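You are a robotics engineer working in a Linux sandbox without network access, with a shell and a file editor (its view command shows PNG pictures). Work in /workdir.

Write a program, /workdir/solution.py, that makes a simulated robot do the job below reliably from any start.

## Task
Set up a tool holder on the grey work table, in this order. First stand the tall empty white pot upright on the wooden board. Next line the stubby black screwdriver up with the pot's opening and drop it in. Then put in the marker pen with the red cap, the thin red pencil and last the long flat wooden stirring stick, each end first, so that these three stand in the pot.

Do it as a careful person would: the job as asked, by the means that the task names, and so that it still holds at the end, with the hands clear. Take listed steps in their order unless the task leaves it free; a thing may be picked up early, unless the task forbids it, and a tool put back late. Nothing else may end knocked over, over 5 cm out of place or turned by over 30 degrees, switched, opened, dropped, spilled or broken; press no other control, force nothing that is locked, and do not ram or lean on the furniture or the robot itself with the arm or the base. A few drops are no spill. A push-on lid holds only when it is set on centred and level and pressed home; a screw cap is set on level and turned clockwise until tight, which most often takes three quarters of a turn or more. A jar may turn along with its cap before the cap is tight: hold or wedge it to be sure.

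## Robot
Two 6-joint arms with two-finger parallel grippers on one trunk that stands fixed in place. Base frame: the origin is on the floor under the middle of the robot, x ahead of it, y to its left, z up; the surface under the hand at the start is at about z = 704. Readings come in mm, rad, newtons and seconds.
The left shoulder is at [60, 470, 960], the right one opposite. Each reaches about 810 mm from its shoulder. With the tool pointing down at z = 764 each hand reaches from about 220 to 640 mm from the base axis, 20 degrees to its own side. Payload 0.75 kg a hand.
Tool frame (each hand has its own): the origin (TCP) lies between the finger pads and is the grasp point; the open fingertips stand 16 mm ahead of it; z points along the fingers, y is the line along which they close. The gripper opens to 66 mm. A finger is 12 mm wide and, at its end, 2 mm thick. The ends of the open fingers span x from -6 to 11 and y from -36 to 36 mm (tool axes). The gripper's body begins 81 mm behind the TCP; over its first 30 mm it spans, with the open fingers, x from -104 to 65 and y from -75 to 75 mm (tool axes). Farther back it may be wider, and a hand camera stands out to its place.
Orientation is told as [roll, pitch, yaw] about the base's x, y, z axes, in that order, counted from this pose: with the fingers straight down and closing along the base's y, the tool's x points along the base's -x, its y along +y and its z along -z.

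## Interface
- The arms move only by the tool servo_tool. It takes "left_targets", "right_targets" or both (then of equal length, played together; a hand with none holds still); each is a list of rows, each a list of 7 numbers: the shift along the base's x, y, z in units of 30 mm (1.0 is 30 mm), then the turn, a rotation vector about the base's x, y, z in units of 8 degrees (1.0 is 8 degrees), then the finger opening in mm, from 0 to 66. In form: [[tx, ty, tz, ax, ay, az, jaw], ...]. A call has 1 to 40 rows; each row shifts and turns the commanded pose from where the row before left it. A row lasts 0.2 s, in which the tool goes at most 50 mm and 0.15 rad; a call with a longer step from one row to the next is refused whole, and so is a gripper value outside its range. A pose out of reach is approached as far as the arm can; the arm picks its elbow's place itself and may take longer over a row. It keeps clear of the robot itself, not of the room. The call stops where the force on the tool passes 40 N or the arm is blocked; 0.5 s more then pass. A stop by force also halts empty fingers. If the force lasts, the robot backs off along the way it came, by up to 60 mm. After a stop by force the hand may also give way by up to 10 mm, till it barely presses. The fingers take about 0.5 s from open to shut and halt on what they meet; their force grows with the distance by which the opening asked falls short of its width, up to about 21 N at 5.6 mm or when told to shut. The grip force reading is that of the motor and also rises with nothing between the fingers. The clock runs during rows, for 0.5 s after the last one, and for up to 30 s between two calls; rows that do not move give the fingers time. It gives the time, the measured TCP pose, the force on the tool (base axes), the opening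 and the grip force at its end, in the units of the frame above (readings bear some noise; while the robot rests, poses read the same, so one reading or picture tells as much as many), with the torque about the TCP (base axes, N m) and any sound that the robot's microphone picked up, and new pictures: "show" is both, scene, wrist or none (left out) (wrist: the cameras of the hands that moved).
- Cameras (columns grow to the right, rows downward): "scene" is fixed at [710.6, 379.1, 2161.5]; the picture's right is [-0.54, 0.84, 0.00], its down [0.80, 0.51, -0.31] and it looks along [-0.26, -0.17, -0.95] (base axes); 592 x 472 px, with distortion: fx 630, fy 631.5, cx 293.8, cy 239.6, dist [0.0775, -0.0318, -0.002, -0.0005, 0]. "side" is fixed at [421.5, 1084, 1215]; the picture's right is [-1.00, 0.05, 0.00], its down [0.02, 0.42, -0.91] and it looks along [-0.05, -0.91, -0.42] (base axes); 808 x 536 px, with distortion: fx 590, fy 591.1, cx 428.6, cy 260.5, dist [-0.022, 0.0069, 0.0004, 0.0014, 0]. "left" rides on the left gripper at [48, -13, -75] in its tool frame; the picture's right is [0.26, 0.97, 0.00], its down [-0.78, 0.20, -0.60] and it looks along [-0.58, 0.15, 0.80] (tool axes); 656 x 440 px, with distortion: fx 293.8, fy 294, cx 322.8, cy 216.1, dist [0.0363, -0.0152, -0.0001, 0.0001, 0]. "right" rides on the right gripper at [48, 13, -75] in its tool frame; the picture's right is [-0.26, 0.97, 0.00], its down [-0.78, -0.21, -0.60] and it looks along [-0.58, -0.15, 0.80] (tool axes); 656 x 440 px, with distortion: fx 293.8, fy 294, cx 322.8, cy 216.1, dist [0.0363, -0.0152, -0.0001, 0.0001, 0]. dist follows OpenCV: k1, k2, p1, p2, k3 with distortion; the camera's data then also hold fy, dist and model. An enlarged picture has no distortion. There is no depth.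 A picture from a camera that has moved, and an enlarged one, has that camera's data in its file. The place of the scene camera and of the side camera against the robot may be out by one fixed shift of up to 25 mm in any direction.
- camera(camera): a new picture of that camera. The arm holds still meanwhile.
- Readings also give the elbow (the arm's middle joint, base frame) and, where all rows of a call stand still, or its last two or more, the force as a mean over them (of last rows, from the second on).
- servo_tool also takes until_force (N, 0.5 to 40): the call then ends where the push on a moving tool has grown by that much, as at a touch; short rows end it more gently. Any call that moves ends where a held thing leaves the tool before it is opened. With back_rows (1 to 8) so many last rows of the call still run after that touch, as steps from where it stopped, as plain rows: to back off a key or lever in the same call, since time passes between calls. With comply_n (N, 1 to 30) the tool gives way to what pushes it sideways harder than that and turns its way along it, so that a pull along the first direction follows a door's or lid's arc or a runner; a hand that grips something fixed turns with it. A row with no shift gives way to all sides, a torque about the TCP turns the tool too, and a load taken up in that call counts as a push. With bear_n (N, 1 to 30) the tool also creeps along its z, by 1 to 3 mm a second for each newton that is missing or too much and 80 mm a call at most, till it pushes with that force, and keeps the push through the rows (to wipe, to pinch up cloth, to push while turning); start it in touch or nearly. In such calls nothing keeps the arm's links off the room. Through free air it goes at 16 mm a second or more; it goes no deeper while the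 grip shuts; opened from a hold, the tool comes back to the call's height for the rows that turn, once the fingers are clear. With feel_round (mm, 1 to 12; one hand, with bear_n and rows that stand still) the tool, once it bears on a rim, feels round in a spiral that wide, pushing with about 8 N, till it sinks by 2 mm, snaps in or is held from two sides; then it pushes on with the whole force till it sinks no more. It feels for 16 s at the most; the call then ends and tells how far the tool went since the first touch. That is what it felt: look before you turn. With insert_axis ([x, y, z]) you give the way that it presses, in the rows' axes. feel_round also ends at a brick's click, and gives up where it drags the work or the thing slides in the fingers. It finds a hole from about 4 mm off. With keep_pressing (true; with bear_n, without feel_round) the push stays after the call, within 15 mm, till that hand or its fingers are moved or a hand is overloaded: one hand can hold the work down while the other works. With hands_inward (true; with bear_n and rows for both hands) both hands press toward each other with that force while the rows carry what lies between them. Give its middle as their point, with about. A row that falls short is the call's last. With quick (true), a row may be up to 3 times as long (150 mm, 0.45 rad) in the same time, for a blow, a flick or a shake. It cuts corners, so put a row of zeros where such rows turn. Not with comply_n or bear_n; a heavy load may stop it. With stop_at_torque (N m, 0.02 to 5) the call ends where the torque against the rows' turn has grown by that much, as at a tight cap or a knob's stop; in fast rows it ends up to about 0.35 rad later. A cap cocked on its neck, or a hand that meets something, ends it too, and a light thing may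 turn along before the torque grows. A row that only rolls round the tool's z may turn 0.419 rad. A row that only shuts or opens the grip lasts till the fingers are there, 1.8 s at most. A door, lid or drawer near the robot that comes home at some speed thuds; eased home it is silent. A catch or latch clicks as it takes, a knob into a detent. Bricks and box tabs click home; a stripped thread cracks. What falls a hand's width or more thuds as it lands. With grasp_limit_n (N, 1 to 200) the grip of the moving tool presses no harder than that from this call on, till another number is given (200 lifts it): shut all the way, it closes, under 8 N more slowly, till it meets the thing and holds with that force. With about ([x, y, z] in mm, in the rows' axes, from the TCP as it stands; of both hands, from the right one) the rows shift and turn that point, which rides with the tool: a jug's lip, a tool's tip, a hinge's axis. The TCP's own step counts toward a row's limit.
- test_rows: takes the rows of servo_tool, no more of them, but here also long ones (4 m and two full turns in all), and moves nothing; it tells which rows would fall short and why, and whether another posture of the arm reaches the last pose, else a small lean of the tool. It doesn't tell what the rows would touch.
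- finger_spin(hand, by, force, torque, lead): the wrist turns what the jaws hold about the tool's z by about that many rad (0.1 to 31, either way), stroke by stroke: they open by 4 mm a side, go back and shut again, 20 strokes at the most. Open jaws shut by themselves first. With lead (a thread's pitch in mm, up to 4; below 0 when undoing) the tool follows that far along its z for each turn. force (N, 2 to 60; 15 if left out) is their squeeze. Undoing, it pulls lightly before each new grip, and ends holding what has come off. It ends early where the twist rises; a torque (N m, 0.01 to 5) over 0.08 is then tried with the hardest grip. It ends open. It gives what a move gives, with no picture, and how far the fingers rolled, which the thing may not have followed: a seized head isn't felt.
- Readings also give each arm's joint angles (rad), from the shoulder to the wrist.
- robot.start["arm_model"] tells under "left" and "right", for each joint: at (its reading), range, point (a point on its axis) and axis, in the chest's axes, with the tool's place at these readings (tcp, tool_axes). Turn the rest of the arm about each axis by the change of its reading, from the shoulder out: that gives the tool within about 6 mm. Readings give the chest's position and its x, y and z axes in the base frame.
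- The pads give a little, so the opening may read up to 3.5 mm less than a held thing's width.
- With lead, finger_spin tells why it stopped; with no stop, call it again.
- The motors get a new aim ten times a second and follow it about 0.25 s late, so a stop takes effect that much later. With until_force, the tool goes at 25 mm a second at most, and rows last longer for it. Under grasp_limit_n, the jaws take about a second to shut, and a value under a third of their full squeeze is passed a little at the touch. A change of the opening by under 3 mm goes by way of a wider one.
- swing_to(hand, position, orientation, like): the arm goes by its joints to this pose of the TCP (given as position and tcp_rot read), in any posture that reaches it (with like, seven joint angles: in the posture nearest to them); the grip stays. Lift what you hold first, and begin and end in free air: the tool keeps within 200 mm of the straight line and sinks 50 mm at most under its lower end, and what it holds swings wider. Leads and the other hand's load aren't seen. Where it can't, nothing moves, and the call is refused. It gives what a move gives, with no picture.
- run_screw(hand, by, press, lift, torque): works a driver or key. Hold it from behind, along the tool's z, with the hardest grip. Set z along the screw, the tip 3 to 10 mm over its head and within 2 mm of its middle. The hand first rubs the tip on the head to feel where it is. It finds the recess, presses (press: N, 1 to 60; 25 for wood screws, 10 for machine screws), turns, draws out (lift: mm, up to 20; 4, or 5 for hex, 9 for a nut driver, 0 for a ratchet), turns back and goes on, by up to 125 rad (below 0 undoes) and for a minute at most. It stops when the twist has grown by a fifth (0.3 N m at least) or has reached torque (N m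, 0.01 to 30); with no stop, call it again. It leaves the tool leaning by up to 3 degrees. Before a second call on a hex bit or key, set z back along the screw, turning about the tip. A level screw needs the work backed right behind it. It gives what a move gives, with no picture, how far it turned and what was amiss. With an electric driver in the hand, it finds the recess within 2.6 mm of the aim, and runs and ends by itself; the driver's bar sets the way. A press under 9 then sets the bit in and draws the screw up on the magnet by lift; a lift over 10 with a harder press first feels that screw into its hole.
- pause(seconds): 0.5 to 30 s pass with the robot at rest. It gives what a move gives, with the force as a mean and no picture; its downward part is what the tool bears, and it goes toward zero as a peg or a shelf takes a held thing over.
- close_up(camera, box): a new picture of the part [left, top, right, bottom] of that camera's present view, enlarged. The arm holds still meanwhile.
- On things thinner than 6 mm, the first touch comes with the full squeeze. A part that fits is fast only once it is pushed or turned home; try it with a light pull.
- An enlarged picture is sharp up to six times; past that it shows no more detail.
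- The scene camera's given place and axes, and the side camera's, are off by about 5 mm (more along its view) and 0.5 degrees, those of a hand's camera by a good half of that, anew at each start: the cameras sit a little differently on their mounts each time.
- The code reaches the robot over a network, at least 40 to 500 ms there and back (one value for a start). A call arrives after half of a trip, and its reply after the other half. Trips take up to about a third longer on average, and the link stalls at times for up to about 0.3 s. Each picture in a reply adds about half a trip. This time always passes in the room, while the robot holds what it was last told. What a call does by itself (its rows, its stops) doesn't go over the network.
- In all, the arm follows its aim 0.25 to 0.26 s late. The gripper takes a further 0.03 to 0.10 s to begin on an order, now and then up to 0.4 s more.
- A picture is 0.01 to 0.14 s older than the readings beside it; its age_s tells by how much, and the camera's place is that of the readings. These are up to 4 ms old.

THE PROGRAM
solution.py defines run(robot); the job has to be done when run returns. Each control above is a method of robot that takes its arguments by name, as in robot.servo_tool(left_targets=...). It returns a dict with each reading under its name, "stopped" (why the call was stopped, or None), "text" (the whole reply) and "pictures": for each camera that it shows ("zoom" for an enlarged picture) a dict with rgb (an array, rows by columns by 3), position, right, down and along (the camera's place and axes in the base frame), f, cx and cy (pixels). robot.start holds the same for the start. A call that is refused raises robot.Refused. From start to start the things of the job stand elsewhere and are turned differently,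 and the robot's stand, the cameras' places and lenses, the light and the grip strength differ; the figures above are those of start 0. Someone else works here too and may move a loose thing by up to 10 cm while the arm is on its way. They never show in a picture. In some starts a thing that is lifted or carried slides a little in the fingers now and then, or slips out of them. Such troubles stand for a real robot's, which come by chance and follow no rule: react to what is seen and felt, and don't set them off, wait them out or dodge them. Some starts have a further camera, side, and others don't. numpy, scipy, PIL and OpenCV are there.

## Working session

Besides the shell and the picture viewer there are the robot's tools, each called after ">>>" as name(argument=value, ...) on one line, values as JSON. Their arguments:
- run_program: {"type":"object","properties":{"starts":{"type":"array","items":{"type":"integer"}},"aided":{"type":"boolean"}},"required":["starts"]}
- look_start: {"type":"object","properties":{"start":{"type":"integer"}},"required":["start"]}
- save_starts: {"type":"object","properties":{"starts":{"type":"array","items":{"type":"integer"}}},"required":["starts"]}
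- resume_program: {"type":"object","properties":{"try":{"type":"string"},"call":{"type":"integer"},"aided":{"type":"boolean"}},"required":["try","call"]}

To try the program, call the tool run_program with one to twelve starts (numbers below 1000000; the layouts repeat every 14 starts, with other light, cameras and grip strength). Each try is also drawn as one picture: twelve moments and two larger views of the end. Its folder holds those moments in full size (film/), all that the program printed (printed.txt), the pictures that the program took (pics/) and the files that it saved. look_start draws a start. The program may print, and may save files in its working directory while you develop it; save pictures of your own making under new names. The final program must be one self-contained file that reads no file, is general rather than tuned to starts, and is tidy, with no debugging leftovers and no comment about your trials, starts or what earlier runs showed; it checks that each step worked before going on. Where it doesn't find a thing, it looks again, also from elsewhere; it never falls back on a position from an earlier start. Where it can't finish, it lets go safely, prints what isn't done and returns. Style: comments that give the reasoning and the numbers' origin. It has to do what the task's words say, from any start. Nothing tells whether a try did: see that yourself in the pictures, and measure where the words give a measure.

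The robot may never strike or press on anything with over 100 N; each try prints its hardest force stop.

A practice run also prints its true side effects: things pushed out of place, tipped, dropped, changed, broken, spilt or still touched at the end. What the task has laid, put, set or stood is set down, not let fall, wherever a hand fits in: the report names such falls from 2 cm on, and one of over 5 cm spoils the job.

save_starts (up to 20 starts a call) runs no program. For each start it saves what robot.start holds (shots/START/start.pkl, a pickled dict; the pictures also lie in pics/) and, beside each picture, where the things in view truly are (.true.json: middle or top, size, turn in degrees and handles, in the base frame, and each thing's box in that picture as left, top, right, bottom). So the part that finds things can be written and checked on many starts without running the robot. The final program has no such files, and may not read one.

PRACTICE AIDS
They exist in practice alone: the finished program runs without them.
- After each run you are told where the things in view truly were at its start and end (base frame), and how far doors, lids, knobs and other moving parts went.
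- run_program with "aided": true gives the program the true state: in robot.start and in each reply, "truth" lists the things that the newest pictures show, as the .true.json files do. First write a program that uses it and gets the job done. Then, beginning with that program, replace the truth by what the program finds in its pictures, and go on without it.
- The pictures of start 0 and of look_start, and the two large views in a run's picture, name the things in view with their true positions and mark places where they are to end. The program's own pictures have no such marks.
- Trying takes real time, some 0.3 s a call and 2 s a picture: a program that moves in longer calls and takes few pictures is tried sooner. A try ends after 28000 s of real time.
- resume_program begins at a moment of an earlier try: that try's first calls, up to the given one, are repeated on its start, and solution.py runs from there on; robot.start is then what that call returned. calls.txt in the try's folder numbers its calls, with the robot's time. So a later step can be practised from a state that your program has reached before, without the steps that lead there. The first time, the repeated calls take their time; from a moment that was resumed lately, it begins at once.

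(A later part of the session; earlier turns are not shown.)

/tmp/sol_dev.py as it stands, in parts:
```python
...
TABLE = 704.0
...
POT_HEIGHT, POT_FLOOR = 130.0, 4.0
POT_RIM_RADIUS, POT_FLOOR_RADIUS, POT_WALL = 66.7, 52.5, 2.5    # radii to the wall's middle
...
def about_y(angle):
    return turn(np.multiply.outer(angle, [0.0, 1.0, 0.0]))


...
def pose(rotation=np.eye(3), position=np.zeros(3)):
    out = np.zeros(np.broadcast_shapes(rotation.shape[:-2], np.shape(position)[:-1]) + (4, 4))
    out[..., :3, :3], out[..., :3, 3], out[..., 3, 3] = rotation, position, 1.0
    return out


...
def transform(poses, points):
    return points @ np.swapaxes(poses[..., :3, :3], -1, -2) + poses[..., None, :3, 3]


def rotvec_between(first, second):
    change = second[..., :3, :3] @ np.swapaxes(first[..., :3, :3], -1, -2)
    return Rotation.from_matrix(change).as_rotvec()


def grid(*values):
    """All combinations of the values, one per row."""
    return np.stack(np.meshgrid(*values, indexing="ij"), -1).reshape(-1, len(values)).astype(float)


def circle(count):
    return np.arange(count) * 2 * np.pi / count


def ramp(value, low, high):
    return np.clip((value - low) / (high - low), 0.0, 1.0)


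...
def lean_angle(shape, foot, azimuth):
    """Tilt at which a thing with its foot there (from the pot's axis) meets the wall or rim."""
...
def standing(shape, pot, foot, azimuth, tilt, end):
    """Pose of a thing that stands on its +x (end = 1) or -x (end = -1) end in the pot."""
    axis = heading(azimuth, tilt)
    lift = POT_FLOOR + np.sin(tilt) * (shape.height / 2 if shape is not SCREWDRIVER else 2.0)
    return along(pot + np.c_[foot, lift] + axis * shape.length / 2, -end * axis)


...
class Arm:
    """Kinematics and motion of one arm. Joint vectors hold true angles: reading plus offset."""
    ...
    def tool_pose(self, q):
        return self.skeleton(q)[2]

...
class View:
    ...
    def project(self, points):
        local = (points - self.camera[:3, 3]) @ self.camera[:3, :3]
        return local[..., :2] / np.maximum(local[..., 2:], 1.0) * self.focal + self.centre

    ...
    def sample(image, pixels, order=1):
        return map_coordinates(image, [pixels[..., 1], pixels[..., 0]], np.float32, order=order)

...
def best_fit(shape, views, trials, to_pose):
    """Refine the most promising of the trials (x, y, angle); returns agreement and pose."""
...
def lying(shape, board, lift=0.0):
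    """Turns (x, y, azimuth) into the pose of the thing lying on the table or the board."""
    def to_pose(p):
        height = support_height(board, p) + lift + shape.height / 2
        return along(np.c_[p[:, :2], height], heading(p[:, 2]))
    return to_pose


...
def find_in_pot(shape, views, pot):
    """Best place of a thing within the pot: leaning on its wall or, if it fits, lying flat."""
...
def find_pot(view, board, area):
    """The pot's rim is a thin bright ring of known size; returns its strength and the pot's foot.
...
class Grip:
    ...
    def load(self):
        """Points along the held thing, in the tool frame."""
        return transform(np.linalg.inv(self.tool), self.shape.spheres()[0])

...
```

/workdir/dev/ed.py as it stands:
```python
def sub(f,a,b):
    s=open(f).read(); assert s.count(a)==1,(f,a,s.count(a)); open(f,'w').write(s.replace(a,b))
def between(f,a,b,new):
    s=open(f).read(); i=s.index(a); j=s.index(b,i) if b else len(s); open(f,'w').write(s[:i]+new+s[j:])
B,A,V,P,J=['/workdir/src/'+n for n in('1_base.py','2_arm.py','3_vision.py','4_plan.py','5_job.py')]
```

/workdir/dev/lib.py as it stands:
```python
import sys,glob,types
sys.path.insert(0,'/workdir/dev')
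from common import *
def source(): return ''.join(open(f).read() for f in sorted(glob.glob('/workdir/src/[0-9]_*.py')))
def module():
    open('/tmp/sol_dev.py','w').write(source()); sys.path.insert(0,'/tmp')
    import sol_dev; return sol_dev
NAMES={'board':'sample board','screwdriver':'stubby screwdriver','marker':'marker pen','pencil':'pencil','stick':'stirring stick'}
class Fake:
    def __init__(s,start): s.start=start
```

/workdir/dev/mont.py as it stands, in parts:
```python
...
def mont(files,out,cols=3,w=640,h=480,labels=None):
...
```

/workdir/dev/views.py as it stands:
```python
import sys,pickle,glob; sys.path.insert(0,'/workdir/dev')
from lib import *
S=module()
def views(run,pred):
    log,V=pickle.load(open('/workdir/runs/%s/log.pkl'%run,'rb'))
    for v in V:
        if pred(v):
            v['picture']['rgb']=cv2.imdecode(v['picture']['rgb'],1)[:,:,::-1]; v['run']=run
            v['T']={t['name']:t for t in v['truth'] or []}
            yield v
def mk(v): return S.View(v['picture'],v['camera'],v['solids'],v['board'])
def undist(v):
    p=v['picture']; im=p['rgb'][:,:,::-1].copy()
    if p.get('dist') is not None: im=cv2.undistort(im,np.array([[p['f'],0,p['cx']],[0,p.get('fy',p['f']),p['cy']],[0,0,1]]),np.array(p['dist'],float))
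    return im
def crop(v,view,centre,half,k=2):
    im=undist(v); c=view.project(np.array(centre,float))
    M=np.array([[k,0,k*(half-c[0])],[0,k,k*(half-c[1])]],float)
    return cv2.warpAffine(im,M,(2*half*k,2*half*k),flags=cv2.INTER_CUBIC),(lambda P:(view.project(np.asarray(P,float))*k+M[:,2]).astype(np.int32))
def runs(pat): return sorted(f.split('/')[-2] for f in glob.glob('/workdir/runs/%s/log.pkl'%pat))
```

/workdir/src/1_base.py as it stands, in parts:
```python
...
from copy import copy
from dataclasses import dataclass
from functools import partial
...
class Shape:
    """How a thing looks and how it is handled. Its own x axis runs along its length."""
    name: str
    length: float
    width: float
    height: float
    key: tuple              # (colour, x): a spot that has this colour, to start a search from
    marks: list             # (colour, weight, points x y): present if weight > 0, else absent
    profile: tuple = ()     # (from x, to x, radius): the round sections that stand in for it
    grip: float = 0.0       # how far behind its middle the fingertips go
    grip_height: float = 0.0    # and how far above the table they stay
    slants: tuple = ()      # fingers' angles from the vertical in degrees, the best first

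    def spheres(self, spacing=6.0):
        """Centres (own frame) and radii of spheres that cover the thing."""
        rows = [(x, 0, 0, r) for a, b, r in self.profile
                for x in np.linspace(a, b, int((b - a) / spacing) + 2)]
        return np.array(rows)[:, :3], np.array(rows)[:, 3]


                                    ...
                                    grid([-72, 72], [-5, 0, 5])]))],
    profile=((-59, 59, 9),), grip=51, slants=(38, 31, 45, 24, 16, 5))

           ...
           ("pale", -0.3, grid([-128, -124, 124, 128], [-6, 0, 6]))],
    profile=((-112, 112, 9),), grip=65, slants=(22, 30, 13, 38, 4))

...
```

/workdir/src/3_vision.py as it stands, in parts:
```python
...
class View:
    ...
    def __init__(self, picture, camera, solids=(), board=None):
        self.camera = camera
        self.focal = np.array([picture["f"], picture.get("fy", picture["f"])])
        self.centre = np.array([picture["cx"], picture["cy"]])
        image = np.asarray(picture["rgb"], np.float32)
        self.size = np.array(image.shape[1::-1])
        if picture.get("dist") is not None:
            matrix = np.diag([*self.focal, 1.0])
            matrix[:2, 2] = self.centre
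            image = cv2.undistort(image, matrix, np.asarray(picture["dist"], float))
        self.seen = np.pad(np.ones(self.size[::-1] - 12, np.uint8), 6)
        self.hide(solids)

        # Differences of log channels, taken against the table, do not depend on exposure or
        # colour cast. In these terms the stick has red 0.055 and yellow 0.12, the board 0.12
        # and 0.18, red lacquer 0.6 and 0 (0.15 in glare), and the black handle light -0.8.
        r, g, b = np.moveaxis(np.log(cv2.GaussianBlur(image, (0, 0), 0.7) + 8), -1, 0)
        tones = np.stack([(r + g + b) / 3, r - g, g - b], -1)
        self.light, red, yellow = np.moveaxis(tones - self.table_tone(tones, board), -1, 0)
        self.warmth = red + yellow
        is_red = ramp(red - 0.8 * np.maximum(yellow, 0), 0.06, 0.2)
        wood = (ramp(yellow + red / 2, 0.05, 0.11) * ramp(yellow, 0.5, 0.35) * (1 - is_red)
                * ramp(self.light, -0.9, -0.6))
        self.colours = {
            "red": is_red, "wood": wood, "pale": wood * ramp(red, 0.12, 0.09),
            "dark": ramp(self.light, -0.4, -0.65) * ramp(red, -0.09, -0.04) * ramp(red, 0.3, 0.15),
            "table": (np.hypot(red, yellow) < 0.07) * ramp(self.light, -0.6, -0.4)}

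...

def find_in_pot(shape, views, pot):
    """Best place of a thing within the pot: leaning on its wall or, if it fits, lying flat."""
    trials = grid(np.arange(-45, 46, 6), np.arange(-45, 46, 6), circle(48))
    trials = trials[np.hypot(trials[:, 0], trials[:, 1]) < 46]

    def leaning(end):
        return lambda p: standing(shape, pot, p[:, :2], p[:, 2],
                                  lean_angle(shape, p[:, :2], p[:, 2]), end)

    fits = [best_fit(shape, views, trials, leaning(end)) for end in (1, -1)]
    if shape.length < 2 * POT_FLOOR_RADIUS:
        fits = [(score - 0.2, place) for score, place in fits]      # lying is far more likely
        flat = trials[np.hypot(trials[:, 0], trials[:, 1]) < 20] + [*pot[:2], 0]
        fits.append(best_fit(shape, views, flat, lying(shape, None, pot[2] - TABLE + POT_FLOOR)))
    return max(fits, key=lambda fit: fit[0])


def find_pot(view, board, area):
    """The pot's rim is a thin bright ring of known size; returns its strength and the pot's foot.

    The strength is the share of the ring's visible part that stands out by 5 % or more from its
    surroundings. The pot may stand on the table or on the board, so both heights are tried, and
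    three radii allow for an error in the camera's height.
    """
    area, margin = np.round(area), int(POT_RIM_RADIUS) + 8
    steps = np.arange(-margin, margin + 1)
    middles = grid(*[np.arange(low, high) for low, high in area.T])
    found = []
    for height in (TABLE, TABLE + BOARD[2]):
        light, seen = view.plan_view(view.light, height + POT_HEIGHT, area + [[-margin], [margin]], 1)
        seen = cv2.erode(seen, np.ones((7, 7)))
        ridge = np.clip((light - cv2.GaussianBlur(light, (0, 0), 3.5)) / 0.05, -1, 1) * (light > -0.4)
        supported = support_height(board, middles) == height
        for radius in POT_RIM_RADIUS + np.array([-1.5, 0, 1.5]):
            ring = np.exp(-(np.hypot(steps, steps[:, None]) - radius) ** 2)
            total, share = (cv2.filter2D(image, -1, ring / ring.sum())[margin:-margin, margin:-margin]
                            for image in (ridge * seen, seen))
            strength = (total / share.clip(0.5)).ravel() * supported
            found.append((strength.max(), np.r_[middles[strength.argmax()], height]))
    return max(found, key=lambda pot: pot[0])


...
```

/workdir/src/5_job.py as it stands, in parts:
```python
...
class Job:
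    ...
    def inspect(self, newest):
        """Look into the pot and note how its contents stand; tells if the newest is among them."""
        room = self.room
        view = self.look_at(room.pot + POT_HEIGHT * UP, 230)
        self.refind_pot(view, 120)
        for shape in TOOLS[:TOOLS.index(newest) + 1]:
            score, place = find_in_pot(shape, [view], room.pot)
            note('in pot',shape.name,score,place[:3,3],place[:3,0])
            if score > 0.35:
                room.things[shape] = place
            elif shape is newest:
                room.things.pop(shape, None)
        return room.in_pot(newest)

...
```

```bash
cd /workdir; cat > /tmp/fk.py <<'E'
import sys; sys.path.insert(0,'/workdir/dev')
from views import *
for r in runs('011*'):
    log,V=pickle.load(open('/workdir/runs/%s/log.pkl'%r,'rb')); s=int(r.split('start')[1]); d,_=load(s)
    for h in('left','right'):
        a=S.Arm(Fake(d),h); E=[]
        for n,k,rd in log:
            if h+'_position' in rd:
                T=a.tool_pose(np.delete(rd[h+'_joint angles'],2)); R=S.Rotation.from_euler('xyz',rd[h+'_tcp_rot']).as_matrix()@S.about_y(np.pi)
                E.append(np.r_[T[:3,3]-rd[h+'_position'],np.degrees(S.rotvec_between(T,S.pose(R)))])
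        print(r,h,np.mean(E,0),np.std(E,0),a.lengths,a.camera_mount[:3,3])
E
python3 /tmp/fk.py; grep -h "^board \[\|^calib" runs/011*/notes.txt; grep -h -A1 "^TRUE mixing" runs/011*/notes.txt | grep -B1 "^refind"; for s in 0 15 6 9; do grep -E "^(TRUE mixing|refind pot)" runs/011_start$s/notes.txt | cut -c1-50 | tail -8; done
```

```text
011_start0 left [-0.01  0.01  0.1   0.   -0.04  0.05] [0.23 0.27 0.28 0.06 0.07 0.06] [305.88 299.94 199.71] [ 48.72 -13.5  -73.72]
011_start0 right [ 0.01  0.13  0.   -0.01 -0.03 -0.04] [0.27 0.27 0.32 0.07 0.06 0.06] [305.84 299.98 199.82] [ 48.24  12.68 -74.79]
011_start15 left [-0.18  0.05  0.11 -0.01 -0.04  0.03] [0.26 0.26 0.26 0.05 0.08 0.07] [305.86 299.99 199.71] [ 49.02 -13.17 -73.48]
011_start15 right [-0.2   0.    0.09  0.   -0.02 -0.03] [0.28 0.26 0.36 0.06 0.08 0.06] [305.86 300.01 199.72] [ 48.69  13.11 -74.32]
011_start6 left [ 0.14 -0.04 -0.03 -0.01 -0.04  0.06] [0.24 0.24 0.26 0.05 0.07 0.08] [305.88 299.96 199.72] [ 47.92 -12.38 -73.73]
011_start6 right [ 0.16 -0.04 -0.12  0.   -0.02 -0.03] [0.25 0.25 0.29 0.06 0.08 0.07] [305.79 300.08 199.71] [ 48.36  12.9  -74.67]
011_start9 left [-0.05 -0.1  -0.24  0.04 -0.05  0.03] [0.23 0.17 0.28 0.05 0.06 0.05] [305.87 300.   199.81] [ 49.25 -13.89 -73.66]
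011_start9 right [ 0.03  0.06 -0.2  -0.   -0.02 -0.05] [0.28 0.28 0.34 0.06 0.07 0.07] [305.85 300.03 199.82] [ 48.59  13.1  -74.53]
calib [0.47 0.65 0.37 0.47 0.85 0.66 0.28 0.29 0.22 0.2  0.41 0.3 ]
board [456.24  30.52 710.  ] -170.84203976145665
calib [0.7  1.1  0.36 0.59 0.86 0.67 0.69 0.49 0.38 0.54 0.52 0.62]
board [389.89  35.23 710.  ] 98.33942457252984
calib [0.63 0.5  0.61 0.36 0.44 0.43 0.75 0.35 0.41 0.92 0.37 0.77]
board [ 403.62 -138.95  710.  ] 1.6093170758898412
calib [0.3  0.4  0.39 0.57 0.39 0.44 0.23 0.46 0.52 0.27 0.52 0.7 ]
board [438.46 -16.64 710.  ] 3.2372535963234634
TRUE mixing pot [470.0, 39.0, 781.0] yaw 25.0 tilt
refind pot 0.9471751 [468.  40. 716.]
TRUE mixing pot [460.0, 21.0, 781.0] yaw 27.0 tilt
refind pot 0.9533814 [459.  23. 716.]
TRUE mixing pot [460.0, 21.0, 781.0] yaw 27.0 tilt
refind pot 0.9349873 [458.  21. 716.]
TRUE mixing pot [460.0, 20.0, 781.0] yaw 27.0 tilt
refind pot 0.87255275 [457.  21. 716.]
TRUE mixing pot [392.0, 38.0, 781.0] yaw 180.0 til
refind pot 0.9663126 [394.  37. 716.]
TRUE mixing pot [392.0, 39.0, 781.0] yaw 179.0 til
refind pot 0.95774853 [393.  39. 716.]
TRUE mixing pot [392.0, 39.0, 781.0] yaw 179.0 til
refind pot 0.93937737 [393.  39. 716.]
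TRUE mixing pot [391.0, 38.0, 781.0] yaw 179.0 til
refind pot 0.8837412 [392.  38. 716.]
TRUE mixing pot [421.0, -135.0, 781.0] yaw 84.0 ti
refind pot 0.95582634 [ 419. -138.  716.]
TRUE mixing pot [421.0, -135.0, 781.0] yaw 84.0 ti
refind pot 0.95632637 [ 419. -138.  716.]
TRUE mixing pot [421.0, -135.0, 781.0] yaw 84.0 ti
refind pot 0.9153009 [ 418. -138.  716.]
TRUE mixing pot [417.0, -136.0, 781.0] yaw 83.0 ti
refind pot 0.74424654 [ 415. -137.  716.]
TRUE mixing pot [453.0, -23.0, 781.0] yaw -135.0 t
refind pot 0.9494783 [449. -27. 716.]
TRUE mixing pot [453.0, -23.0, 781.0] yaw -135.0 t
refind pot 0.9306638 [449. -27. 716.]
TRUE mixing pot [450.0, -33.0, 781.0] yaw -135.0 t
refind pot 0.8688592 [445. -37. 716.]
TRUE mixing pot [450.0, -33.0, 781.0] yaw -135.0 t
refind pot 0.8587456 [445. -37. 716.]
```

```bash
cd /workdir; cat > /tmp/v.py <<'E'
import sys; sys.path.insert(0,'/workdir/dev')
from views import *
ims=[];L=[]
for r in runs('011*'):
    vs=list(views(r,lambda v:'inspect' in v['stack']))
    v=vs[-2 if r[-1]=='9' else -1]; view=mk(v); c=np.array(v['T']['mixing pot']['centre'])+[0,0,50]
    p=view.project(c).astype(int); cut=lambda a:np.pad(a,[(150,150)]*2+[(0,0)]*(a.ndim-2))[p[1]:p[1]+300,p[0]:p[0]+300]
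    g=lambda a:cv2.cvtColor((np.clip(cut(a),0,1)*255).astype(np.uint8),cv2.COLOR_GRAY2BGR)
    ims+=[cut(undist(v)),g(view.colours['pale']),g(view.warmth*2.5),g(view.colours['red']),g(view.light/2.5+.8)]; L+=[r,'pale','warmth','red','light']
mont(ims,'/tmp/m.png',5,300,300,L)
E
python3 /tmp/v.py
```

```text
(no output)
```

View /tmp/m.png

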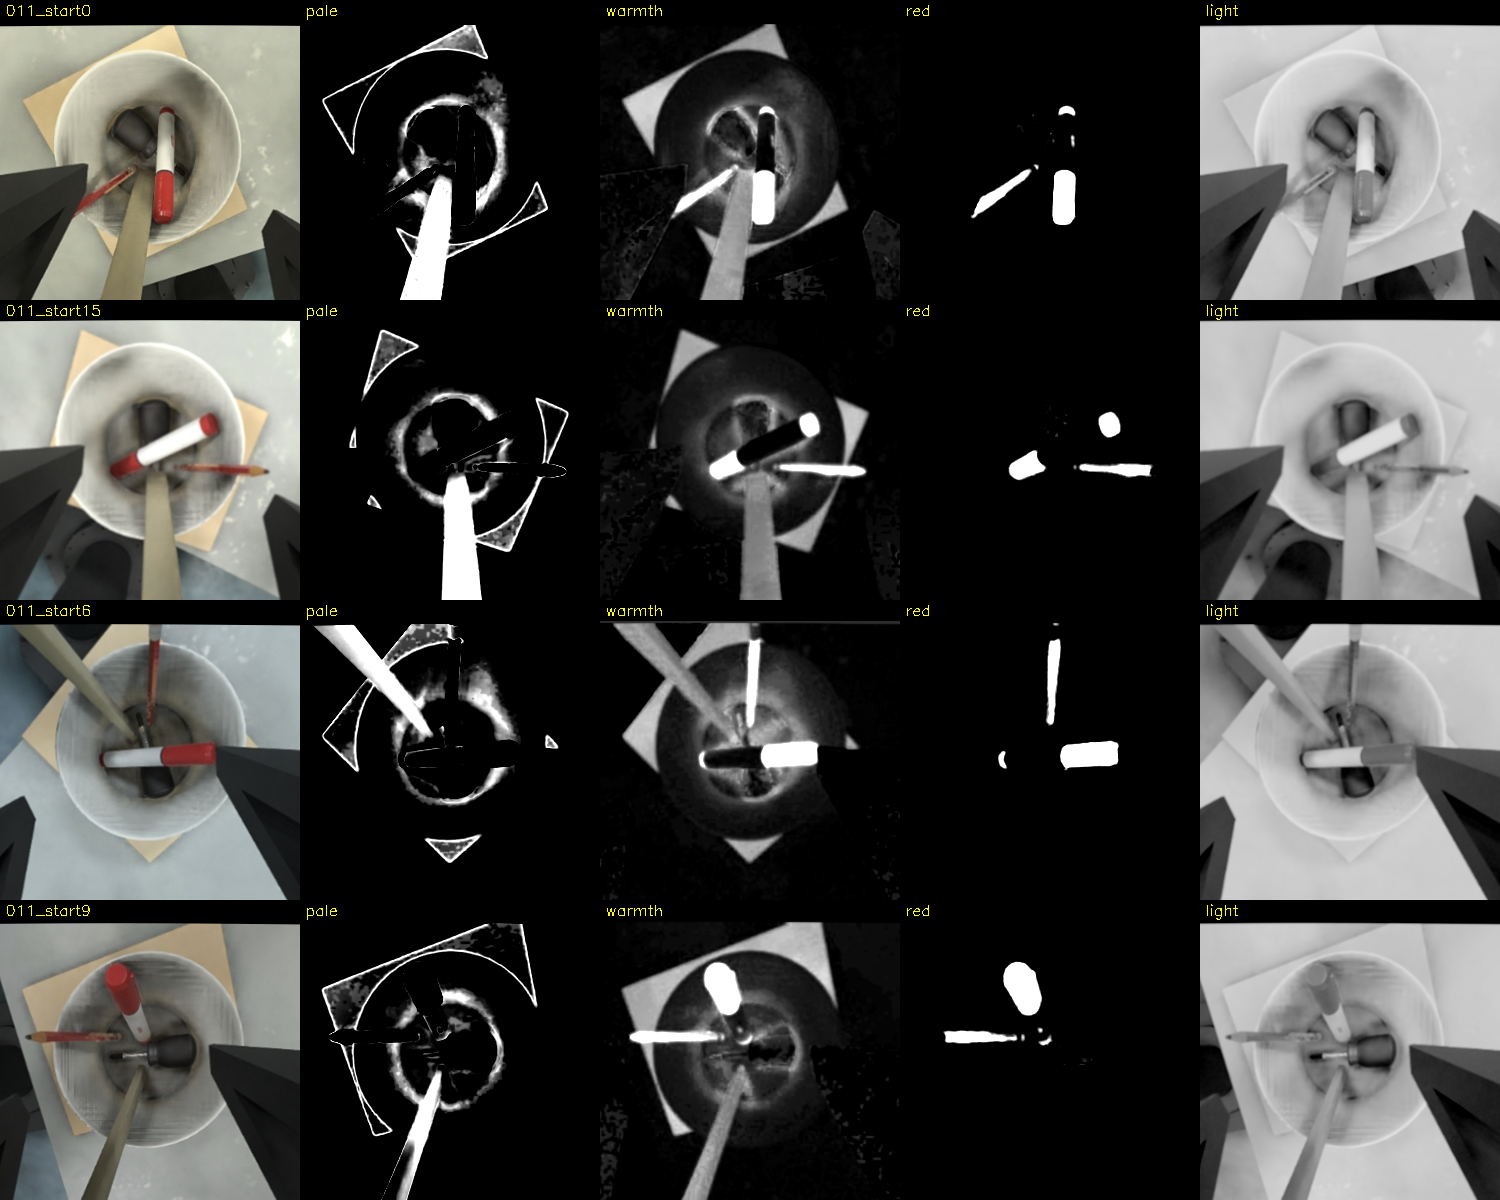

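```bash
cd /workdir; cat > /tmp/e.py <<'E'
import sys; sys.path.insert(0,'/workdir/dev')
from ed import *
between(V,'def find_in_pot(','def find_pot(','''def find_in_pot(shape, view, pot):
    """Best place of a thing within the pot: leaning on its wall or, if it fits, lying flat."""
    feet = grid(np.arange(-48, 49, 6), np.arange(-48, 49, 6), [POT_FLOOR])
    feet = feet[np.hypot(feet[:, 0], feet[:, 1]) < 49]
    # The floor lies in deep shade, so black is told from the floor's own brightness.
    view = copy(view)
    black, floor = np.percentile(view.sample(view.light, view.project(pot + feet)), [12, 65])
    view.colours = dict(view.colours, dark=ramp(view.light, floor, min(black, floor - 0.3)))
    shape = replace(shape, marks=shape.standing_marks or shape.marks)

    def leaning(end):
        return lambda p: standing(shape, pot, p[:, :2], p[:, 2],
                                  lean_angle(shape, p[:, :2], p[:, 2]), end)

    index, azimuth = grid(np.arange(len(feet)), circle(90)).T
    trials = np.c_[feet[index.astype(int), :2], azimuth]
    fits = [best_fit(shape, [view], trials, leaning(end)) for end in (1, -1)]
    if shape.length < 2 * POT_FLOOR_RADIUS:
        fits = [(score - 0.2, place) for score, place in fits]      # lying is far more likely
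        flat = trials[np.hypot(trials[:, 0], trials[:, 1]) < 16] + [*pot[:2], 0]
        fits.append(best_fit(shape, [view], flat, lying(shape, None, pot[2] - TABLE + POT_FLOOR)))
    return max(fits, key=lambda fit: fit[0])


''')
sub(B,'from dataclasses import dataclass','from dataclasses import dataclass, replace')
sub(B,'''    profile: tuple = ()  ''','''    standing_marks: tuple = ()  # the same for a steep view, in which its ends hide more
    profile: tuple = ()  ''')
sub(B,'''    profile=((-59, 59, 9),)''','''    standing_marks=[("red", 0.6, grid(np.linspace(23, 65, 7), [-6, 0, 6])),
                    ("red", 0.25, grid([-66], [-4, 0, 4])),
                    ("white", 0.15, grid(np.linspace(-45, -5, 5), [-5, 5])),
                    ("red", -0.6, grid(np.linspace(-35, -5, 5), [-6, 6])),
                    ("red", -0.6, grid([-64, 25, 44, 63], [-14, 14]))],
    profile=((-59, 59, 9),)''')
sub(B,'''    profile=((-112, 112, 9),)''','''    standing_marks=[("pale", 1.0, grid(np.linspace(-110, 60, 12), [-2, 2])),     # maybe edge on
                    ("pale", -0.8, grid(np.linspace(-110, 60, 12), [-15, 15]))],
    profile=((-112, 112, 9),)''')
sub(V,'''            "table": (np''','''            "white": ramp(self.warmth, 0.08, 0.03) * ramp(self.light, -0.8, -0.5),
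            "table": (np''')
sub(J,'find_in_pot(shape, [view], room.pot)','find_in_pot(shape, view, room.pot)')
E
python3 /tmp/e.py; cat > dev/tinpot.py <<'E'
import sys,time; sys.path.insert(0,'/workdir/dev')
from views import *
ims=[];L=[]
for r in sum([runs(p) for p in sys.argv[1:]],[]):
    for v in views(r,lambda v:'inspect' in v['stack']):
        if 'mixing pot' not in v['T']: continue
        view=mk(v); c=np.array(v['T']['mixing pot']['centre'],float); t0=time.time()
        s,pot=S.find_pot(view,v['board'],c[:2]+np.array([[-20],[20]])); off=np.r_[pot[:2]-c[:2],0]
        im,pr=crop(v,view,c+[0,0,50],110); out=''
        for sh in S.TOOLS:
            sc,P=S.find_in_pot(sh,view,pot); t=v['T'].get(NAMES[sh.name]); there=t is not None and np.hypot(*(t['centre']-c)[:2])<70
            if there:
                e=P[:3,3]-off-t['centre']; dy=(np.degrees(np.arctan2(P[1,0],P[0,0]))-t['yaw']+180)%360-180
                if sh is S.STICK: dy=(dy+90)%180-90
                out+=' | %.2f %3.0f %3.0f %3.0f y%4.0f'%(sc,*e,dy)
                a,b=pr(S.transform(P,np.array([[-.5,0,0],[.5,0,0]])*sh.length)); cv2.arrowedLine(im,tuple(map(int,a)),tuple(map(int,b)),(0,255,0),1,cv2.LINE_AA)
            else: out+=' | (%5.2f)               '%sc
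        print(r[:11].ljust(11),v['call'],out,'%.1fs'%(time.time()-t0)); ims.append(im); L.append(r+' #%d'%v['call'])
mont(ims,'/tmp/m.png',6,260,260,L)
E
python3 dev/tinpot.py '011*' '010_start9' '009_start0'
```

```text
011_start0  147  | 0.64  -1   1   0 y   2 | ( 0.03)                | ( 0.00)                | ( 0.08)                1.3s
011_start0  183  | 0.62  -2   1   0 y   2 | (-0.01)                | ( 0.00)                | ( 0.04)                1.3s
011_start0  231  | 0.61  -0  -1   0 y   0 | 0.83  -0   4  -0 y   5 | ( 0.28)                | ( 0.05)                1.3s
011_start0  288  | 0.61  -0   0   0 y   1 | 0.82   2   3   0 y   6 | 0.91  -1  -1  -0 y   1 | ( 0.04)                1.1s
011_start0  347  | 0.49  -1   0   0 y  -1 | 0.98   1   1  -1 y   2 | 0.68   0  -1  -0 y   1 | 0.97  -5   4   4 y  -0 1.1s
011_start15 153  | 0.66   0  -2   0 y   0 | ( 0.00)                | ( 0.00)                | ( 0.12)                1.2s
011_start15 215  | 0.73   0  -1   0 y   2 | 0.87   1  -4  -1 y  -0 | ( 0.00)                | ( 0.11)                1.3s
011_start15 268  | 0.72   1  -1   0 y   2 | 0.86   2  -3  -1 y  -1 | 0.85   1  -8   1 y   6 | ( 0.08)                1.3s
011_start15 318  | 0.63  -2  17   0 y -42 | 0.98  -2   1  -0 y   0 | 0.78   3  -5   2 y   7 | 0.98  -0  -2  -8 y  13 1.3s
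011_start6  141  | 0.64  -2  -0   0 y   1 | ( 0.00)                | ( 0.00)                | ( 0.09)                1.2s
011_start6  235  | 0.44   7 -23  25 y  56 | 1.00  -2  -2   1 y  -1 | ( 0.17)                | ( 0.00)                1.2s
011_start6  299  | 0.48   8 -23  25 y  56 | 1.00  -0  -3   1 y  -1 | 0.79   2   0  -0 y  -0 | ( 0.00)                1.3s
011_start6  359  | 0.43  -0  -3   0 y   4 | 0.88  -1  -3  -0 y   1 | 0.76  -7   8   2 y-154 | 0.93 -14  -1   0 y  -6 1.2s
011_start9  145  | 0.73  -1  -1   0 y  -1 | ( 0.00)                | ( 0.00)                | ( 0.07)                1.3s
011_start9  242  | 0.64  -1  -2   0 y  -1 | 0.96  -0  -3  -0 y  -4 | ( 0.27)                | ( 0.00)                1.3s
011_start9  308  | 0.63  -0  -1   0 y  -1 | 0.96  -0  -2  -0 y  -2 | 0.85  -5   6   1 y  -2 | ( 0.00)                1.2s
011_start9  369  | 0.71  -1  -1   0 y   0 | 0.90   1  -3  -0 y  -2 | 0.85  -7   2   2 y   8 | 0.93  -5 -13   1 y -57 1.3s
011_start9  377  | 0.71  -0  -1   0 y   1 | 0.84   1  -2  -0 y  -2 | 0.85  -6   2   2 y  11 | 0.94  -7 -12   1 y -57 1.2s
010_start9  137  | 0.79   0  -1   0 y  -5 | ( 0.00)                | ( 0.00)                | ( 0.18)                1.1s
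010_start9  288  | 0.71   1  -1   0 y  -6 | 0.98   1  -2   0 y  -2 | ( 0.28)                | ( 0.00)                1.1s
010_start9  341  | 0.63   1   2   0 y  -5 | 0.99  -1   1   0 y  -0 | 0.81   0   3   0 y  -2 | ( 0.10)                1.2s
010_start9  407  | 0.55   1   2   0 y  -4 | 0.99  -2   0   0 y  -1 | 0.76  -6  -5   2 y -29 | ( 0.14)                1.2s
010_start9  454  | 0.56   1   2   0 y  -3 | 0.99  -1   0   0 y  -1 | 0.77  -7  -5   2 y  31 | ( 0.14)                1.1s
009_start0  118  | 0.72  -1  -1   0 y  -1 | ( 0.00)                | ( 0.00)                | ( 0.10)                1.2s
009_start0  161  | 0.60  11  -0   0 y  25 | 1.00   2  -1  -1 y   1 | ( 0.27)                | ( 0.02)                1.3s
009_start0  204  | 0.54  10  -3   0 y  23 | 0.95   0  -1   0 y   0 | 0.66   1   0  -0 y 179 | ( 0.10)                1.2s
009_start0  237  | 0.64   0  -1   0 y  -1 | 0.96   0  -1   0 y   0 | 0.62  -0   0  -1 y  -1 | ( 0.11)                1.2s
009_start0  268  | 0.59  10  -3   0 y  24 | 0.96   0  -1   0 y   0 | 0.64   0   0  -0 y 179 | ( 0.14)                1.2s
```

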